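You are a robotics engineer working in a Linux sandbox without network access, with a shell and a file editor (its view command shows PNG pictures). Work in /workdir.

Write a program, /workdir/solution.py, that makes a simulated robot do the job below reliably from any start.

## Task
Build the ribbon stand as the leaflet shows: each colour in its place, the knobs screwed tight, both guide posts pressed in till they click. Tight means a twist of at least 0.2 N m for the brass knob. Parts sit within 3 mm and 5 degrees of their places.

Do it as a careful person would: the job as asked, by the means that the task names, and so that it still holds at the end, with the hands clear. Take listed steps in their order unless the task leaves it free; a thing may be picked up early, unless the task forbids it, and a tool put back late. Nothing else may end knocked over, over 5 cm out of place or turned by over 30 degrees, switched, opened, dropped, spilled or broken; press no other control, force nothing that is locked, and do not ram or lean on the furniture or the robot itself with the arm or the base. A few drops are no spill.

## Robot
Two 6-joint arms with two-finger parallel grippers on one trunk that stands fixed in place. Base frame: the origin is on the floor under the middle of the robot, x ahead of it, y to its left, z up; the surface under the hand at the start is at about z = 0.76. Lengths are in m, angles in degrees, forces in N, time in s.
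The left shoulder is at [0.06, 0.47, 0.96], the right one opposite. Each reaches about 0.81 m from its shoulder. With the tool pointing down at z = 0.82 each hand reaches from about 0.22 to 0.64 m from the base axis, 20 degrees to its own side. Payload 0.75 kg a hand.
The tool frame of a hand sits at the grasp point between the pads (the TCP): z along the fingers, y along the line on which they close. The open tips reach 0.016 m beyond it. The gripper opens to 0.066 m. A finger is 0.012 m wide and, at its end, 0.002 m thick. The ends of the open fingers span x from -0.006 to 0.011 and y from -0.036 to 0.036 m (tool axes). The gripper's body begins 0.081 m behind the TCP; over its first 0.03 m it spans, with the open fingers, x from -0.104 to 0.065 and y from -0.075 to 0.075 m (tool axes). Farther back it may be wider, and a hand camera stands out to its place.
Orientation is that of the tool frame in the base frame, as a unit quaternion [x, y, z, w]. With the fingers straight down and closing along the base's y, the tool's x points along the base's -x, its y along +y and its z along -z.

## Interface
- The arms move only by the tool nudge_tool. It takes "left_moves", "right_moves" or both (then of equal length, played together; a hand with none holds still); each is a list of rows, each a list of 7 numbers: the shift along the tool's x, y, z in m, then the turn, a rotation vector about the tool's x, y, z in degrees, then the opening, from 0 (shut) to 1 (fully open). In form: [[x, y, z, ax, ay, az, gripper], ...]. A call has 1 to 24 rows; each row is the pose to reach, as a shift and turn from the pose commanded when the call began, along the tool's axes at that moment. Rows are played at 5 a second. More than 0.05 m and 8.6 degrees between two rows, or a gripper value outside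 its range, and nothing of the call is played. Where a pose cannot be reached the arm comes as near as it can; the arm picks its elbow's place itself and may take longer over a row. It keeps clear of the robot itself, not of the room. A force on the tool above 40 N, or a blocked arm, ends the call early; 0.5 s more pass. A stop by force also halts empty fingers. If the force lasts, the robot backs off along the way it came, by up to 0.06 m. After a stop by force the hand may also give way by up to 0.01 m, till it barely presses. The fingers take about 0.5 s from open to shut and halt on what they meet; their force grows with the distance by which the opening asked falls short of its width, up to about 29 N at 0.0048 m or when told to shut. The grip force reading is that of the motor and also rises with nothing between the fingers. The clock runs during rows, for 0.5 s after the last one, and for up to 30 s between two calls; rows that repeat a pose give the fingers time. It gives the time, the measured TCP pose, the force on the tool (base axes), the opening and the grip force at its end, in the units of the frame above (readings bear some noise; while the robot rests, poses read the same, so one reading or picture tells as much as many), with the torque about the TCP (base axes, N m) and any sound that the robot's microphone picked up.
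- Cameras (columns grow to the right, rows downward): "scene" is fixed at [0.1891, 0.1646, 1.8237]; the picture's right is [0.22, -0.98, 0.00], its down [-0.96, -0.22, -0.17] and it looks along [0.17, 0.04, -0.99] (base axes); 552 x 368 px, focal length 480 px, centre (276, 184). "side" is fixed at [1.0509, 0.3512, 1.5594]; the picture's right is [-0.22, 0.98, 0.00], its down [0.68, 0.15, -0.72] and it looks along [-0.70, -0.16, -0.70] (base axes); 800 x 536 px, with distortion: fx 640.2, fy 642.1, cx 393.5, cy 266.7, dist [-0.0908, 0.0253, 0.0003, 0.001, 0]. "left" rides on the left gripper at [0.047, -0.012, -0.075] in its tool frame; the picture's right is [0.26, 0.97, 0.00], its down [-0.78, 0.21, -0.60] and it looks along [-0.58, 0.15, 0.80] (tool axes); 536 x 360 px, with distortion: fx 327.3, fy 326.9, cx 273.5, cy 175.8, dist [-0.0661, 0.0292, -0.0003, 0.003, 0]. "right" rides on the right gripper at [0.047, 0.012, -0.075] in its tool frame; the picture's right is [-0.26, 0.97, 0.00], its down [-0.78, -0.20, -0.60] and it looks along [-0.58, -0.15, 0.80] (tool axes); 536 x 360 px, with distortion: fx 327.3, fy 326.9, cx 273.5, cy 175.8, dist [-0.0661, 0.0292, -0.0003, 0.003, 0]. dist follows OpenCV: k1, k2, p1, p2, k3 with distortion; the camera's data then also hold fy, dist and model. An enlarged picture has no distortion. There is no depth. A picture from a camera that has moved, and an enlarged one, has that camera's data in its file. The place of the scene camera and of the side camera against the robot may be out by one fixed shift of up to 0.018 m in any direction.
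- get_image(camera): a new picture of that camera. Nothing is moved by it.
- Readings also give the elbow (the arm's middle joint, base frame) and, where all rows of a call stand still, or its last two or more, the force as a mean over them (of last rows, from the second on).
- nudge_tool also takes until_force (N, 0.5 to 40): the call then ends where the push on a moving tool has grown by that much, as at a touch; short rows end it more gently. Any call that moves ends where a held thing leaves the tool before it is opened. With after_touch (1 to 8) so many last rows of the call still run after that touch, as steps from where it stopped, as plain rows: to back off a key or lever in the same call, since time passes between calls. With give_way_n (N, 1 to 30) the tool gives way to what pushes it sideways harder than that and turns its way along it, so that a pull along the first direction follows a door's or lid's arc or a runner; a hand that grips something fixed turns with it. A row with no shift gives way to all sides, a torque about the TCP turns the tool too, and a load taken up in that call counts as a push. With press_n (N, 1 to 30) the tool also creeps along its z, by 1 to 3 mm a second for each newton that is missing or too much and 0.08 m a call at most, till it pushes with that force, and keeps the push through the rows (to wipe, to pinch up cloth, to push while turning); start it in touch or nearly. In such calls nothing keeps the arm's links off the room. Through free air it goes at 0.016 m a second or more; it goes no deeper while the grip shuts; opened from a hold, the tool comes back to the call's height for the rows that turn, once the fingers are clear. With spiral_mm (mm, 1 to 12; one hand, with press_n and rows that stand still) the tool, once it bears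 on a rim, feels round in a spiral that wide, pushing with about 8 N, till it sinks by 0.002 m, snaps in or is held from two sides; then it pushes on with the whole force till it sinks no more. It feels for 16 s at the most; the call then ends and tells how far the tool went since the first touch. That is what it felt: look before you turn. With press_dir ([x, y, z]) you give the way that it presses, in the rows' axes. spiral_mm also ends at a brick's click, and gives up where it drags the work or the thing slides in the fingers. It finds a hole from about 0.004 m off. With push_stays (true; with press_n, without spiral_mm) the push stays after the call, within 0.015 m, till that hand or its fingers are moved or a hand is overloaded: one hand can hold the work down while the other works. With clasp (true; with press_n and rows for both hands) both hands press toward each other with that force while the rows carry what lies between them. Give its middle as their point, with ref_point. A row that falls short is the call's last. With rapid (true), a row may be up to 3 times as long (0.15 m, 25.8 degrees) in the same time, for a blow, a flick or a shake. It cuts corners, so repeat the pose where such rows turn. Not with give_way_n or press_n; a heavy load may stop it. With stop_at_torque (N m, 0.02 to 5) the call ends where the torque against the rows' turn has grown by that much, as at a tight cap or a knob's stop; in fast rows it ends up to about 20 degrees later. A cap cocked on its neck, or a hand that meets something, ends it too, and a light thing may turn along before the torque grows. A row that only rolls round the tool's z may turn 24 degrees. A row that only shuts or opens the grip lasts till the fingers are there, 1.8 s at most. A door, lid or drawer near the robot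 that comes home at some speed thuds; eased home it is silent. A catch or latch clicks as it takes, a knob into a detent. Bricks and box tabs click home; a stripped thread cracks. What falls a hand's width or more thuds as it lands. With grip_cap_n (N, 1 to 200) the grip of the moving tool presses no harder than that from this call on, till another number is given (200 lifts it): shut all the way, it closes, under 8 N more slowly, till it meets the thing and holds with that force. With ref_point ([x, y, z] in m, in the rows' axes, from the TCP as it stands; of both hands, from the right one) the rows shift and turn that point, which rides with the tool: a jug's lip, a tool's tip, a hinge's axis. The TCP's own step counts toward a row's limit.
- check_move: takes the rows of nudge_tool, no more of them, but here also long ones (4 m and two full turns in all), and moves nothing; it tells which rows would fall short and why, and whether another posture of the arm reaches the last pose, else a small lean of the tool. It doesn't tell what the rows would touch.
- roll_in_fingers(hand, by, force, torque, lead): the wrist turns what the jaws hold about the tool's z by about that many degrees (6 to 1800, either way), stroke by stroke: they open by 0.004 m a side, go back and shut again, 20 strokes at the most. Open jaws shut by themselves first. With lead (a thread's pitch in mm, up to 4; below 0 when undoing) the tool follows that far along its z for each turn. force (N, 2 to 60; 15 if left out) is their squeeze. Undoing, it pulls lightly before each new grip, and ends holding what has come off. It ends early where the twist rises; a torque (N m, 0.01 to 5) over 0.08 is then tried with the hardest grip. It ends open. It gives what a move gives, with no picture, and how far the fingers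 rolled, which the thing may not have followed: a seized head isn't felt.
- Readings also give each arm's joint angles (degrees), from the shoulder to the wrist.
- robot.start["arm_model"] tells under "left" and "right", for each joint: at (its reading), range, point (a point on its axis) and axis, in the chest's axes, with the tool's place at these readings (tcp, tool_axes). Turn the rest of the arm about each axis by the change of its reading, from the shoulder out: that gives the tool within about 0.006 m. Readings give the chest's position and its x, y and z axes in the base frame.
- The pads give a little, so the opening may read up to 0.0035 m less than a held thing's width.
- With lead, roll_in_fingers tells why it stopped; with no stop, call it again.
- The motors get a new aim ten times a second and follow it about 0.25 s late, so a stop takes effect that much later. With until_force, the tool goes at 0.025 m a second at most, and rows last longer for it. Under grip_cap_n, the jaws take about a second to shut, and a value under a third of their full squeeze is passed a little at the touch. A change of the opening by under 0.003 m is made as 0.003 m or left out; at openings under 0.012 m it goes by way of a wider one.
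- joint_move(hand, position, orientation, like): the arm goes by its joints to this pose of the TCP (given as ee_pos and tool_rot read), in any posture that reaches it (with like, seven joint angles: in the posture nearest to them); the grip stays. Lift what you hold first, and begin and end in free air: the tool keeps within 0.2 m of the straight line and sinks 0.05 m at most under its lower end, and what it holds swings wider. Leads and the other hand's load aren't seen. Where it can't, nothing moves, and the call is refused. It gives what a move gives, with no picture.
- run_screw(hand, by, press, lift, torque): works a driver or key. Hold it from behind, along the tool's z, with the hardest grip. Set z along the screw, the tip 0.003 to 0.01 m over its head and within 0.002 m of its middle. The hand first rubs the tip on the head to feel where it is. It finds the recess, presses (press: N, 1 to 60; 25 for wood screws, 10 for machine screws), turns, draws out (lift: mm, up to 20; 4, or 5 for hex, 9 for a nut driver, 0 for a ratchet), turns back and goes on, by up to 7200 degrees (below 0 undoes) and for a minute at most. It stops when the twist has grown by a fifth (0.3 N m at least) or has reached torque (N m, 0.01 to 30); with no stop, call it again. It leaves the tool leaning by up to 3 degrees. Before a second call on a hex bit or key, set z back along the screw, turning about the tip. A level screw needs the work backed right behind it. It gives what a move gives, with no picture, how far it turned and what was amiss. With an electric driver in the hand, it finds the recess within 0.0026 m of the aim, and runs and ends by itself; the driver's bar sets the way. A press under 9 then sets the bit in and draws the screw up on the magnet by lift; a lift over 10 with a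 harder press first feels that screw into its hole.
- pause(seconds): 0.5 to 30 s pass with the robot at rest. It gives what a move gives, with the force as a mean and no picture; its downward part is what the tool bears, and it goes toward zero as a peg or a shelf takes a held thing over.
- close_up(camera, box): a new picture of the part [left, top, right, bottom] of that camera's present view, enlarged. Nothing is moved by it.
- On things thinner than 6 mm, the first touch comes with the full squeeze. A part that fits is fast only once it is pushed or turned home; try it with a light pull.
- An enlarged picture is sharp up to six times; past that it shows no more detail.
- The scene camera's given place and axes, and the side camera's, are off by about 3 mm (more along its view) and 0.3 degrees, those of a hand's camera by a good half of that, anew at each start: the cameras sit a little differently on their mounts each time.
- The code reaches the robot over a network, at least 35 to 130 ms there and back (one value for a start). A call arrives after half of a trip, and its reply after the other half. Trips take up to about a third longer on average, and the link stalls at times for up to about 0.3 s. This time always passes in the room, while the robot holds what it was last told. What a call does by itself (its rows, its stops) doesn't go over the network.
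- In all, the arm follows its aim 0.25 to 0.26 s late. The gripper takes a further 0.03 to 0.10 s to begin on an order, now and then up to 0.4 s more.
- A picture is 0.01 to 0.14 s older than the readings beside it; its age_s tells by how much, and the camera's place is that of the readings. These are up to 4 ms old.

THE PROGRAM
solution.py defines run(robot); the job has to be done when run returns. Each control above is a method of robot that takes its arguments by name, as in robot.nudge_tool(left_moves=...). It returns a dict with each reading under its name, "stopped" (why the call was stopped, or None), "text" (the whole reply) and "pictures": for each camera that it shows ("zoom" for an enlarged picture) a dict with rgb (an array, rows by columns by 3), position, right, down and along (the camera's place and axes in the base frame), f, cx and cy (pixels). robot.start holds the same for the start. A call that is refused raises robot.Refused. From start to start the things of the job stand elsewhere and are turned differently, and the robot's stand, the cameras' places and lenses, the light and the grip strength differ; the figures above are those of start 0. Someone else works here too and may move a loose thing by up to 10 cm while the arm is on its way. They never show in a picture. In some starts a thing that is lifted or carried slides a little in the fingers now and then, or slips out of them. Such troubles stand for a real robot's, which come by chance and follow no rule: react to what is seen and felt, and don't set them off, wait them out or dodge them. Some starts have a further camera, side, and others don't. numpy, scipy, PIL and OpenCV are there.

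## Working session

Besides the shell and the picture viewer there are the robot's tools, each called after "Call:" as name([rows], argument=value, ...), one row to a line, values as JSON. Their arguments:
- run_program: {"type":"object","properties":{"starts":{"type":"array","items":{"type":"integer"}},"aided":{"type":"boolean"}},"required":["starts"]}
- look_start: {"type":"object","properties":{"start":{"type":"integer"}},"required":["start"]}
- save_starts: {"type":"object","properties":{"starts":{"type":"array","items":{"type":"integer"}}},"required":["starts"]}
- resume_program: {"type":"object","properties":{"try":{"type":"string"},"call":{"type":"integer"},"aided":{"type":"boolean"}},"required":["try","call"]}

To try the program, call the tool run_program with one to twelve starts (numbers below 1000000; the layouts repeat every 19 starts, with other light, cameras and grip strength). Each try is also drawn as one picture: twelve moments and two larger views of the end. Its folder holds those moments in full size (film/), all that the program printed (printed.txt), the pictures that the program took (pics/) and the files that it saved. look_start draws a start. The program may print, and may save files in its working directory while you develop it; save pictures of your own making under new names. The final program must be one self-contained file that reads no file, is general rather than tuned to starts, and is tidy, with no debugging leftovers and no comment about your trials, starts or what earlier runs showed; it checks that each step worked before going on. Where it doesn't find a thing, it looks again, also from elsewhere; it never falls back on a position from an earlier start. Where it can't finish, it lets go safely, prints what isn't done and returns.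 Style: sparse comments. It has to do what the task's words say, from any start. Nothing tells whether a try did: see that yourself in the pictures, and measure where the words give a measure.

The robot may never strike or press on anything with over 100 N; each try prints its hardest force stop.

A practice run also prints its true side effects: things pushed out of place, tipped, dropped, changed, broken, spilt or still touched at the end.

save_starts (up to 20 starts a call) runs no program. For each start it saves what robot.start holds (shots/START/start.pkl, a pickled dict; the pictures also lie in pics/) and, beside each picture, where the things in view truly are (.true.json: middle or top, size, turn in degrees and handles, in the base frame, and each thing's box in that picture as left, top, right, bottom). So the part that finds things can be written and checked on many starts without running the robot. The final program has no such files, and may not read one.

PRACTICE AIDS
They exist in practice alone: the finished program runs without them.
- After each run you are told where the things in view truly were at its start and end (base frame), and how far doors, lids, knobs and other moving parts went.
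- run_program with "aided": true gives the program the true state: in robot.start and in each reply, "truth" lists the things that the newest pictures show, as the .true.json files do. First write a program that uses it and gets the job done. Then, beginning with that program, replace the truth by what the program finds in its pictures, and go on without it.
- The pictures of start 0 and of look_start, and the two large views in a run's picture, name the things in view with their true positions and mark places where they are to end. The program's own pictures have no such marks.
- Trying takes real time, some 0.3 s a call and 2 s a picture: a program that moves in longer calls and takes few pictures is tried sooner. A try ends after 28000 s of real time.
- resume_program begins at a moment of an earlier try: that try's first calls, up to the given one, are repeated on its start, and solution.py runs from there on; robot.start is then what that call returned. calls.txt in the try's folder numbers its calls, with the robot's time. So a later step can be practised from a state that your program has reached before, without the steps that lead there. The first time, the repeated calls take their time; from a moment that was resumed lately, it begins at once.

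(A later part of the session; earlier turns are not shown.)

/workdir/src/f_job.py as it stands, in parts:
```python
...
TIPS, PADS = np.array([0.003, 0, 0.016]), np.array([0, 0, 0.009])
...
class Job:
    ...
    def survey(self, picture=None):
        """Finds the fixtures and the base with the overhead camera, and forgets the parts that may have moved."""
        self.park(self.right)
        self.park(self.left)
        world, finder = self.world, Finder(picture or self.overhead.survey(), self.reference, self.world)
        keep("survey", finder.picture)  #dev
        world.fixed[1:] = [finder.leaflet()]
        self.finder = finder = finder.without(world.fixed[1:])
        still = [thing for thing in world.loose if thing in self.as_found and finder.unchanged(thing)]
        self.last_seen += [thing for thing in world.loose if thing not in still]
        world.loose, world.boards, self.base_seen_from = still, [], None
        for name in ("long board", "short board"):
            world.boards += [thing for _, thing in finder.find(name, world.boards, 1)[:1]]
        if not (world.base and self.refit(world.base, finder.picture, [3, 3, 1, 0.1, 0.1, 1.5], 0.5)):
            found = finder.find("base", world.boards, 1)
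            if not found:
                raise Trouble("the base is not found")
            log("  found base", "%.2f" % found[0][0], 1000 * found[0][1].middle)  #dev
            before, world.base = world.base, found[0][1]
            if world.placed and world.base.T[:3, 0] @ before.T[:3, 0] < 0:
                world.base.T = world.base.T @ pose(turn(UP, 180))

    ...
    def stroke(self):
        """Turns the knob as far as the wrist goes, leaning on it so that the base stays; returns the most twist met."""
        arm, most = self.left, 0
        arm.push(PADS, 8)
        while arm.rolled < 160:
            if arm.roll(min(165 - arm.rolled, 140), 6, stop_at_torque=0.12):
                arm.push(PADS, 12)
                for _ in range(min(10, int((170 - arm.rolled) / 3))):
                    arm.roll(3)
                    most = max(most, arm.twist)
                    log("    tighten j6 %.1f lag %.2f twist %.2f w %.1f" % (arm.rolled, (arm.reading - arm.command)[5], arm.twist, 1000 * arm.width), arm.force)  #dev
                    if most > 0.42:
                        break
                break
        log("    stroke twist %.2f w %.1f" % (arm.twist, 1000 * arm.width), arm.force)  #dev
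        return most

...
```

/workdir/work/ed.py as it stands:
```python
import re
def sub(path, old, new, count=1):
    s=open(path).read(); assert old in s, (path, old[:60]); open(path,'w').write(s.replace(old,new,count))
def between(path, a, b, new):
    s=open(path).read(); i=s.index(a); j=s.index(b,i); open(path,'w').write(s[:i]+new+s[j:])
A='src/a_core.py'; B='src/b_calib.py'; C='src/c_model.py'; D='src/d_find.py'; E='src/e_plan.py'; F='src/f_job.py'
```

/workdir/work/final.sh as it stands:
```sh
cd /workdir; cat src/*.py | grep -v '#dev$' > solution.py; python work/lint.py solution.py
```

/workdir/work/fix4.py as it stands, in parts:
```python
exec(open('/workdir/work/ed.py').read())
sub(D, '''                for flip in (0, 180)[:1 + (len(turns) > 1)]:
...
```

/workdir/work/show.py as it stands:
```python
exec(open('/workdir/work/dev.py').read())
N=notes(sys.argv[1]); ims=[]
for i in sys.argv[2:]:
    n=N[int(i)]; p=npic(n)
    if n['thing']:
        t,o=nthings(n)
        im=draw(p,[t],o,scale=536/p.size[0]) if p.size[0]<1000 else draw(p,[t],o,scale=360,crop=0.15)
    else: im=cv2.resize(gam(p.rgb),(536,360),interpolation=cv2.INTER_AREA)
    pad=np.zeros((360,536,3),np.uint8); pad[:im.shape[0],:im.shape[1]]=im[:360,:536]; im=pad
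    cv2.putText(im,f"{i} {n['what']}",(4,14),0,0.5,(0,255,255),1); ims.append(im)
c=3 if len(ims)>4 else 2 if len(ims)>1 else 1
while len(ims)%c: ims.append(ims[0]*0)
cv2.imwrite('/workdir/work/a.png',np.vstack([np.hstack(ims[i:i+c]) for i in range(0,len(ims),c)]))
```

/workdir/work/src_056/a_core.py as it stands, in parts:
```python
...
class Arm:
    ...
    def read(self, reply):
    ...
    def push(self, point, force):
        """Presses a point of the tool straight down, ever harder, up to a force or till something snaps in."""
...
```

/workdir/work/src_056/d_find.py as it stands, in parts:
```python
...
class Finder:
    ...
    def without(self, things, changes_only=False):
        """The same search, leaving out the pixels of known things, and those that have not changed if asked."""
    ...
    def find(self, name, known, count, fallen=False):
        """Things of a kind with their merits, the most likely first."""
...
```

```bash
cd /workdir; python - <<'EOF'
exec(open('/workdir/work/ed.py').read())
sub(F,"world.boards += [thing for _, thing in finder.find(name, world.boards, 1)[:1]]","world.boards += [thing for _, thing in finder.without(world.boards).find(name, world.boards, 1)[:1]]")
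EOF
for s in 2080 2081; do echo == $s; grep -B9 "TROUBLE" runs/057_start$s/log.txt | grep -vE "settled|peg|SNAP" | cut -c1-170; done; echo == 2078;  grep -B4 "TROUBLE" runs/057_start2078/log.txt | grep -vE "settled|peg|SNAP|sunk" | cut -c1-170
```

```text
== 2080
  #43 fit top bar nan [0. 0. 0.] [0. 0. 0.] 
  #44 fit red reel 0.88 [ 0.2 -0.1  0.2] [ 0.  -0.1  0. ] 
    sunk 2 above 0.1 beyond 0.26 [1.2 0.3 4.5]
  gripped 0.0533 22.0 [ 0.49 -0.27 -0.37]
  #45 held red reel 0.85 [-0.3 -0.  -0.2] [-0.6  0.  -0. ] G [ 2.1 -0.  20.1] [ 0. -0. -1.] w 53.3
  #46 held red reel 0.31 [ 0.  -0.1  0.9] [-0.1 -0.1 -0. ] G [ 2.1 -0.1 21. ] [ 0.01 -0.   -1.  ] w 53.3
TROUBLE the red reel is not seen in the fingers
--
    sunk 2 above -3.3 beyond 0.09 [-2.2  3.8  2.7]
  gripped 0.0262 22.1 [3.31 0.18 3.64]
  #169 held knob 0.77 [-0.6 -0.4  2.1] [ 0.1  0.2 -0.7] G [-4.2 -0.5 18.4] [ 0.01  0.01 -1.  ] w 26.2
  #170 held knob 0.72 [-0.1  0.   0.5] [-0.   0.2 -0.1] G [-4.3 -0.4 18.9] [ 0.01  0.01 -1.  ] w 26.2
  #171 fit base nan [ 0.1 -0.3 -0.1] [-0. -0.  0.] 
  #172 fit base nan [-0.1 -0.7 -0.1] [-0.   0.   0.2] 
TROUBLE the knob sits too far off the wrist's axis to be turned
== 2081
  #36 fit base 0.77 [ 1.1 -1.4  0.1] [-0.1 -0.  -0.6] 
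  #37 fit base 0.77 [ 1.1 -1.4  0.1] [-0.1 -0.  -0.6] 
  #38 fit spacer ring 0.71 [-0.2  0.6 -0.5] [ 0.6 -0.4  0. ] 
  seat [ 0.08  0.66 -0.47] 0.7
STEP red reel False
  plan 0 0.0
  #39 fit base 0.56 [ 0.5  0.2 -0. ] [ 0.2  0.1 -0.2] 
  #40 fit red reel 0.09 [-8.1 -4.4  0.1] [ 0.9 -1.2 -0. ] 
TROUBLE the red reel is not where it was seen
--
    tighten j6 -135.7 lag 1.95 twist 0.23 w 23.4 [ 4.5 -5.8  9.1]
    tighten j6 -131.6 lag 0.87 twist 0.04 w 22.8 [ 1.7 -5.   7.3]
    tighten j6 -128.8 lag 1.08 twist 0.07 w 22.2 [ 0.5 -3.3  7. ]
    stroke twist 0.07 w 22.2 [ 0.5 -3.3  7. ]
    tips above bar 7.8
  #174 fit base 0.60 [ 1.2  2.9 -0.1] [0.  0.  0.9] 
  #175 fit base 0.60 [-2.3  1.3 -0. ] [0. 0. 1.] 
  #176 fit knob 0.53 [-1.1 -0.4 -4.5] [-0.6 -1.  -4.4] 
  seat [-1.18  0.13 -4.51] 1.2
TROUBLE the knob is not in its place
--
  handover 90 0.0
  #212 fit guide post 0.57 [ 0.3 -0.4 -1.7] [-0.  -0.3  0.5] 
  #213 fit guide post 0.62 [ 0.4  0.  -0.2] [-0.  -0.1 -0.7] 
    sunk 4 above 1.6 beyond 0.88 [-4.3 -5.5  8.3]
  gripped 0.012 22.3 [-0.71  0.67 -2.  ]
  HEARD 1283 2042.3 ['stopped in row 4 (right hand): the held thing left the tool; the commanded pose is now the measured one'] {}
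TROUBLE the right arm fell short: stopped in row 4 (right hand): the held thing left the tool; the commanded pose is now the measured one
== 2078
    tighten j6 -134.7 lag 1.59 twist 0.05 w 17.2 [ 4.  -8.7 11.1]
    stroke twist 0.05 w 17.2 [ 4.  -8.7 11.1]
    tips above bar 12.8
  HEARD 748 1182.5 ['stopped in row 1 (left hand): the held thing left the tool; the commanded pose is now the measured one'] {}
TROUBLE the left arm fell short: stopped in row 1 (left hand): the held thing left the tool; the commanded pose is now the measured one
--
  gripped 0.0261 23.0 [-0.35  0.87  1.42]
  #164 held knob 0.73 [-0.4 -0.4  0.2] [-0.3 -0.1 -0.7] G [-0.  -0.5 18.8] [-0.  0. -1.] w 26.1
  HEARD 870 1368.1 ['stopped in row 6 (left hand): the held thing left the tool; the commanded pose is now the measured one'] {}
TROUBLE the left arm fell short: stopped in row 6 (left hand): the held thing left the tool; the commanded pose is now the measured one
--
  gripped 0.0261 23.0 [-0.28 -0.95 -0.2 ]
  #192 held knob 0.74 [-0.5 -0.1 -1.4] [  0.2   0.2 -10.9] G [-7.8  1.2 18.4] [ 0.7  -0.13 -0.71] w 26.1
  HEARD 984 1576.7 ['stopped in row 4 (right hand): the held thing left the tool; the commanded pose is now the measured one'] {}
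TROUBLE the right arm fell short: stopped in row 4 (right hand): the held thing left the tool; the commanded pose is now the measured one
--
  gripped 0.0261 23.2 [ 0.41  2.18 -1.09]
  #211 held knob 0.80 [ 0.3 -0.6 -1.2] [-0.1  0.1 -1.6] G [-7.6 -0.3 19.5] [ 0.7  -0.03 -0.71] w 26.1
  HEARD 1063 1733.5 ['stopped in row 5 (right hand): the held thing left the tool; the commanded pose is now the measured one'] {}
TROUBLE the right arm fell short: stopped in row 5 (right hand): the held thing left the tool; the commanded pose is now the measured one
```

```bash
cd /workdir; n=$(grep -n "TROUBLE the knob is not in its place" runs/057_start2081/log.txt | cut -d: -f1); sed -n $((n-75)),$((n+32))p runs/057_start2081/log.txt | grep -vE "settled|peg|SNAP|sunk|push|found|examined guide" | cut -c1-150; echo == 2078; n=$(grep -n "HEARD 748" runs/057_start2078/log.txt | cut -d: -f1); sed -n $((n-70)),$((n+32))p runs/057_start2078/log.txt | grep -vE "settled|peg|SNAP|sunk|push|found|examined guide" | cut -c1-150
```

```text
    tips above bar 5.8
    regrip [-0.59  0.03  3.67] tilt 0.4
    regrip [1.56 0.48 2.75] tilt 0.9
    stroke twist 0.06 w 26.4 [ 3.  -1.3  7.6]
    tips above bar 6.1
    regrip [ 1.44 -0.72  3.02] tilt 1.3
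    regrip [-0.33  0.65  1.26] tilt 0.9
    stroke twist 0.04 w 26.4 [ 7.2 -3.4  7.5]
    tips above bar 6.5
    regrip [-0.44 -0.58  1.68] tilt 1.2
  HEARD 1014 1669.1 ['stopped in row 23 (left hand): the torque grew by the amount asked; the commanded pose is now the measured one'] {}
    tighten j6 99.8 lag 2.21 twist 0.26 w 26.4 [10.3 -4.3 13. ]
    tighten j6 102.9 lag 2.14 twist 0.23 w 26.4 [10.2 -5.3 11.1]
    tighten j6 106.2 lag 1.79 twist 0.21 w 26.1 [ 0.9 -0.4  4.1]
    tighten j6 109.3 lag 1.70 twist 0.28 w 26.1 [-0.9  3.   4.2]
    tighten j6 112.2 lag 1.83 twist 0.33 w 25.8 [-1.2  1.7  5.2]
    tighten j6 114.7 lag 2.33 twist 0.33 w 25.8 [-0.6  2.9  5. ]
    tighten j6 118.3 lag 1.76 twist 0.18 w 25.5 [1.2 2.1 5.2]
    tighten j6 121.2 lag 1.80 twist 0.22 w 25.2 [1.  1.4 5. ]
    tighten j6 124.4 lag 1.59 twist 0.15 w 24.9 [15.3 -4.2 11.8]
    tighten j6 126.9 lag 2.08 twist 0.16 w 24.3 [ 7.9 -1.9  7.4]
    stroke twist 0.16 w 24.3 [ 7.9 -1.9  7.4]
    tips above bar 5.7
  #171 fit base 0.66 [ 0.5  3.4 -0.2] [0.  0.  1.1] 
  #172 fit base 0.66 [ 0.5  3.4 -0.3] [0.1 0.1 1.1] 
  #173 fit knob 0.46 [-1.  -0.6 -3. ] [-0.  -1.8 -1.3] 
  seat [-1.14 -0.15 -2.99] 1.8
    regrip [  1.62   4.78 -26.91] tilt 0.5
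    regrip [-0.85  0.94  1.08] tilt 0.6
  HEARD 1048 1707.6 ['stopped in row 3 (left hand): the torque grew by the amount asked; the commanded pose is now the measured one'] {}
    tighten j6 -156.6 lag 1.88 twist 0.23 w 25.8 [ 9.4 -5.2 12.5]
    tighten j6 -153.6 lag 1.91 twist 0.20 w 25.2 [-0.4 -1.1  6.3]
    tighten j6 -151.4 lag 2.68 twist 0.41 w 25.2 [-1.7 -1.4  4.8]
    tighten j6 -147.6 lag 1.83 twist 0.14 w 25.2 [12.7 -9.2 12.8]
    tighten j6 -145.1 lag 2.32 twist 0.24 w 24.9 [ 6.5 -3.8  7.7]
    tighten j6 -141.6 lag 1.87 twist 0.13 w 24.3 [ 8.7 -6.4  9. ]
    tighten j6 -138.5 lag 1.81 twist 0.19 w 23.7 [ 3.1 -4.6  6.2]
    tighten j6 -135.7 lag 1.95 twist 0.23 w 23.4 [ 4.5 -5.8  9.1]
    tighten j6 -131.6 lag 0.87 twist 0.04 w 22.8 [ 1.7 -5.   7.3]
    tighten j6 -128.8 lag 1.08 twist 0.07 w 22.2 [ 0.5 -3.3  7. ]
    stroke twist 0.07 w 22.2 [ 0.5 -3.3  7. ]
    tips above bar 7.8
  #174 fit base 0.60 [ 1.2  2.9 -0.1] [0.  0.  0.9] 
  #175 fit base 0.60 [-2.3  1.3 -0. ] [0. 0. 1.] 
  #176 fit knob 0.53 [-1.1 -0.4 -4.5] [-0.6 -1.  -4.4] 
  seat [-1.18  0.13 -4.51] 1.2
TROUBLE the knob is not in its place
  #177 survey
  #178 fit base 0.66 [-2.5 -2.1 -1.5] [ 0.   0.  -0.1] 
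STEP knob True
  #179 fit base 0.47 [-1.1  0.2  1.5] [-0.  -0.2  0.2] 
  #180 examined knob 0.57 [0.56 0.61 0.53] [480. 267. 859.] 0.44 [0. 0. 0.] [0. 0. 0.] 
  #181 base with part 0.67 [ 0.2 -0.4  0.5] [ 0.4  0.1 -0.1] 
  seat [ 1.32  0.65 -1.99] 3.1
    regrip [  0.04  -0.39 -22.05] tilt 0.6
    regrip [ 0.24 -0.53 -0.29] tilt 0.7
  HEARD 1109 1775.2 ['stopped in row 3 (left hand): the torque grew by the amount asked; the commanded pose is now the measured one'] {}
    tighten j6 -46.4 lag 1.94 twist 0.18 w 26.4 [ 6.3 -2.4 11.2]
    tighten j6 -43.8 lag 2.36 twist 0.20 w 26.4 [ 5.1 -3.   9.7]
    tighten j6 -40.8 lag 2.32 twist 0.18 w 26.4 [-1.7  1.   7.4]
    tighten j6 -37.7 lag 2.27 twist 0.22 w 26.4 [ 5.5 -1.6  9.5]
    tighten j6 -34.9 lag 2.48 twist 0.31 w 26.4 [ 4.3 -1.5  9.7]
    tighten j6 -32.2 lag 2.81 twist 0.35 w 26.4 [ 4.1 -2.5 10.2]
    tighten j6 -29.1 lag 2.69 twist 0.35 w 26.4 [ 2.6 -0.9  9. ]
    tighten j6 -26.3 lag 2.86 twist 0.35 w 26.4 [-1.5  1.3  8.5]
    tighten j6 -22.3 lag 1.91 twist 0.17 w 26.4 [ 0.7 -0.9 10.1]
    tighten j6 -19.5 lag 2.08 twist 0.16 w 26.1 [-2.4  0.4  9.4]
    stroke twist 0.16 w 26.1 [-2.4  0.4  9.4]
    tips above bar 7.2
  #182 fit base 0.58 [0.6 0.4 0. ] [ 0.  -0.   0.4] 
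== 2078
    stroke twist 0.00 w 26.1 [-11.   10.9   5.2]
    tips above bar 9.1
    regrip [-1.86  0.08  2.74] tilt 0.9
    stroke twist 0.06 w 26.1 [-0.9  0.3  7.7]
    tips above bar 5.2
    regrip [-2.08  0.48  3.09] tilt 1.2
    regrip [-1.82 -0.79  1.09] tilt 0.8
  HEARD 697 1129.5 ['stopped in row 24 (left hand): the torque grew by the amount asked; the commanded pose is now the measured one'] {}
    tighten j6 115.0 lag 1.42 twist 0.26 w 26.1 [-1.6  1.7  9.3]
    tighten j6 118.2 lag 1.30 twist 0.30 w 26.1 [-8.5  8.1  5.6]
    tighten j6 120.8 lag 1.69 twist 0.33 w 26.1 [ 7.6 -8.  11.5]
    tighten j6 123.9 lag 1.58 twist 0.33 w 26.1 [-8.2  7.5  6.2]
    tighten j6 127.0 lag 1.45 twist 0.34 w 26.1 [-7.1  7.   5.8]
    tighten j6 130.0 lag 1.45 twist 0.31 w 26.5 [ 3.5 -3.8  8.6]
    tighten j6 133.2 lag 1.25 twist 0.27 w 26.5 [-7.8  6.9  7.2]
    tighten j6 136.3 lag 1.12 twist 0.21 w 26.5 [-8.4  5.8  6.6]
    tighten j6 139.5 lag 0.93 twist 0.19 w 26.1 [-8.2  6.6  5.3]
    tighten j6 142.3 lag 1.17 twist 0.21 w 26.1 [ 2.6 -4.2 10.2]
    stroke twist 0.21 w 26.1 [ 2.6 -4.2 10.2]
    tips above bar 5.1
  #137 fit base 0.83 [ 0.5 -0.4 -0.2] [-0.   0.   0.1] 
  #138 fit base 0.81 [ 0.5 -0.3 -0.4] [-0. -0.  0.] 
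  #139 fit knob 0.75 [-0.1  0.   0.5] [-0.4  0.2  3. ] 
  seat [ 0.11 -0.02  0.46] 0.5
    regrip [ -0.5   -1.32 -21.92] tilt 0.9
    regrip [ 1.61 -2.18  5.83] tilt 0.8
    regrip [ 1.38 -1.89  5.66] tilt 0.7
  HEARD 733 1169.5 ['stopped in row 2 (left hand): the torque grew by the amount asked; the commanded pose is now the measured one'] {}
    tighten j6 -162.3 lag 2.20 twist 0.19 w 25.4 [-7.4  7.8  2.8]
    tighten j6 -159.8 lag 2.67 twist 0.23 w 25.4 [ 7.  -9.1  9.8]
    tighten j6 -156.5 lag 2.32 twist 0.33 w 25.0 [-9.3  8.2  4.2]
    tighten j6 -153.1 lag 2.00 twist 0.18 w 24.6 [-0.3 -0.4  7.7]
    tighten j6 -150.1 lag 1.93 twist 0.10 w 24.2 [ 5.4 -6.1  8.4]
    tighten j6 -147.2 lag 2.04 twist 0.17 w 23.4 [ 11.1 -13.7  12.3]
    tighten j6 -143.7 lag 1.59 twist -0.01 w 21.8 [-0.3 -2.2  6.6]
    tighten j6 -140.7 lag 1.55 twist -0.00 w 19.1 [-8.7  5.5  3.9]
    tighten j6 -137.9 lag 1.78 twist 0.13 w 18.3 [-3.8  0.3  7. ]
    tighten j6 -134.7 lag 1.59 twist 0.05 w 17.2 [ 4.  -8.7 11.1]
    stroke twist 0.05 w 17.2 [ 4.  -8.7 11.1]
    tips above bar 12.8
  HEARD 748 1182.5 ['stopped in row 1 (left hand): the held thing left the tool; the commanded pose is now the measured one'] {}
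TROUBLE the left arm fell short: stopped in row 1 (left hand): the held thing left the tool; the commanded pose is now the measured one
  #140 survey
  #141 fit base 0.64 [-2.7  7.1 -0.7] [ 0.  -0.   1.5] 
STEP knob True
  #142 fit base 0.63 [ 0.8 -0.   0.1] [-0.  -0.3  0.3] 
  #143 examined knob 0.70 [0.68 0.75 0.66] [458.  87. 862.] 0.47 [0. 0. 0.] [0. 0. 0.] 
  #144 base with part 0.78 [ 0.2 -0.8 -0.3] [ 0.1 -0.1 -0. ] 
  seat [ 1.35 -0.83  3.1 ] 1.7
    regrip [ -5.44   0.58 -26.26] tilt 0.3
    regrip [-0.47 -0.58  0.11] tilt 0.3
  HEARD 789 1231.8 ['stopped in row 2 (left hand): the torque grew by the amount asked; the commanded pose is now the measured one'] {}
    tighten j6 -42.6 lag 2.57 twist 0.17 w 26.1 [ 13.4 -13.6  14.6]
    tighten j6 -40.0 lag 2.97 twist 0.26 w 26.1 [-2.9  3.6  7.2]
    tighten j6 -37.0 lag 2.99 twist 0.38 w 26.1 [ 7.9 -9.3 11.9]
    tighten j6 -34.2 lag 3.20 twist 0.40 w 26.1 [  9.7 -11.1  11.2]
    tighten j6 -30.9 lag 2.87 twist 0.34 w 26.5 [ 1.1 -2.7  7.3]
    tighten j6 -27.6 lag 2.60 twist 0.28 w 26.5 [  9.2 -10.1  12.3]
    tighten j6 -24.9 lag 2.83 twist 0.27 w 26.5 [ 2.6 -3.8 10.8]
    tighten j6 -21.4 lag 2.41 twist 0.20 w 26.1 [-5.3  5.5  6.2]
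    tighten j6 -18.4 lag 2.38 twist 0.15 w 26.1 [-6.   6.8  4.6]
    tighten j6 -15.8 lag 2.79 twist 0.27 w 26.1 [-3.   2.4  7. ]
    stroke twist 0.27 w 26.1 [-3.   2.4  7. ]
    tips above bar 7.5
```

```bash
cd /workdir; python - <<'EOF'
exec(open('/workdir/work/ed.py').read())
sub(F,'''        arm, most = self.left, 0
        arm.push(PADS, 8)
''','''        arm, most, width = self.left, 0, self.left.width
        arm.push(PADS, 8)
''')
sub(F,'''                    if most > 0.42:
''','''                    if most > 0.42 or arm.width < width - 0.001:
''')
EOF
OMP_NUM_THREADS=1 python work/show.py 057_start2080 45 46; grep -A22 "TROUBLE the red reel" runs/057_start2080/log.txt | grep -E "held|fit base|TROUBLE" | cut -c1-150;  grep -A62 "TROUBLE the red reel" runs/057_start2080/log.txt | grep -E "held" | cut -c1-150; cat runs/05[467]_*/log.txt | grep -E "held (red|yellow|green|white|purple|blue|spacer|top|knob|guide)" | awk '{k=$3; v=($3=="knob")?$4:$5; if (v<0.55) print k,v}' | sort | uniq -c
```

```text
TROUBLE the red reel is not seen in the fingers
  #48 fit base 0.68 [0.4 0.6 0.6] [-0.1 -0.   0.1] 
  #49 fit base 0.64 [-0.5 -0.4 -0.7] [ 0.2  0.  -0.1] 
  #58 held red reel 0.85 [ 0.1 -0.2 -0.1] [-0.2  0.1 -0. ] G [ 3.1 -0.  19.6] [ 0.01 -0.01 -1.  ] w 53.1
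  #58 held red reel 0.85 [ 0.1 -0.2 -0.1] [-0.2  0.1 -0. ] G [ 3.1 -0.  19.6] [ 0.01 -0.01 -1.  ] w 53.1
  #59 held red reel 0.85 [ 0.  -0.   0.2] [ 0.   0.3 -0. ] G [ 3.2 -0.  19.8] [ 0.01 -0.01 -1.  ] w 53.1
  #67 held yellow reel 0.85 [-0.  -0.3 -0.5] [-0.4 -0.1  0. ] G [ 3.   0.  19.8] [ 0.   -0.02 -1.  ] w 53.2
  #68 held yellow reel 0.87 [ 0.1 -0.   0.1] [-0.   0.5 -0. ] G [ 3.2  0.  19.8] [-0.01 -0.02 -1.  ] w 53.2
      1 red 0.31
```

View /workdir/work/a.png

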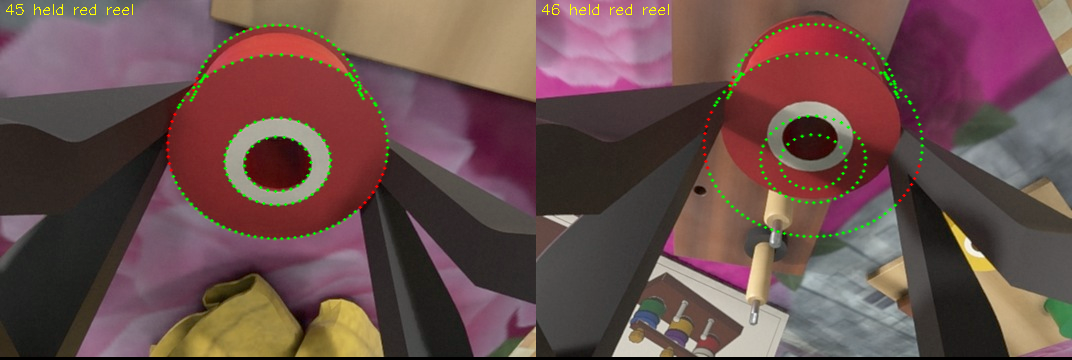

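```bash
cd /workdir; cp -r src work/src_058; sh work/final.sh; cp solution.py work/final_058.py; python -m py_compile solution.py && echo compiled; head -22 solution.py; grep -nE "#" solution.py | cut -c1-150; grep -nE "open\(|pickle|truth|log\(\"|note\(|#dev" solution.py; awk 'length>120' solution.py | wc -l
```

```text
attrs never read set()
2148 lines
compiled
"""Builds the ribbon stand: spacer rings, wide reels, narrow reels, top bar, knobs, guide posts."""
import contextlib
import copy
import functools
import itertools

import cv2
import numpy as np
from scipy.spatial import ConvexHull, cKDTree
from scipy.spatial.distance import cdist

TABLE = 0.76
WORK_AREA = (0.2, 0.74, -0.38, 0.94)
UP = np.array([0.0, 0.0, 1.0])
SHOULDER_JOINT = 1
FINGER = ((17, (-2, 11), 4), (-35, (-26, 22), 22), (-50, (-28, 30), 30))


class Trouble(Exception):
    """A step that did not work."""


23:# ---------------------------------------------------------------- geometry
118:# ---------------------------------------------------------------- pictures
216:# ---------------------------------------------------------------- arms
222:    STIFFNESS = np.array([3, 4.6, 4, 0.6, 0.65, 0.17])  # N m a degree
239:        # How far each joint rests from its command after a move down and after a move up its scale.
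546:# ---------------------------------------------------------------- overhead camera and calibration
687:# ---------------------------------------------------------------- shapes
693:        self.rods = np.reshape(rods, (-1, 5)) / 1000  # x, y, radius, low, high
694:        self.blocks = np.reshape(blocks, (-1, 4)) / 1000  # half length, half width, low, high
742:# The base's y points from the row of holes to the row of spindles.
797:# ---------------------------------------------------------------- fitting shapes to pictures
903:# ---------------------------------------------------------------- finding things
905:# Log colour against that of the boards: red over green, blue over green, brightness; and how far each may stray.
1130:# ---------------------------------------------------------------- planning holds
1132:# A finger's sections (z, x from, x to, thickness) and the boxes of the hand's body, in the tool's frame, in mm.
1299:# ---------------------------------------------------------------- the job
1301:# Poses (x, y, z, yaw, lean, way of the lean) from which each hand's camera sees the table for the calibration.
1313:# How far off the base may be, in mm and degrees.
1321:# The leaflet's steps, as places in the base's frame.
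1340:    # ------------------------------------------------------------ moving
1369:    # ------------------------------------------------------------ seeing
1588:    # ------------------------------------------------------------ picking up and setting down
1730:    # ------------------------------------------------------------ planning
1915:    # ------------------------------------------------------------ building
1932:            if seat.shape is not BAR:  # The bar hides too much of the base.
1934:            if felt:  # A picture tells little of how low a post hangs, but a touch does.
2007:                twist = 0  # The fingertips may have rubbed on the bar.
2016:                enough = max(enough - 0.04, 0.3)  # The fingers slipped round the knob, or the base turned along.
0
```

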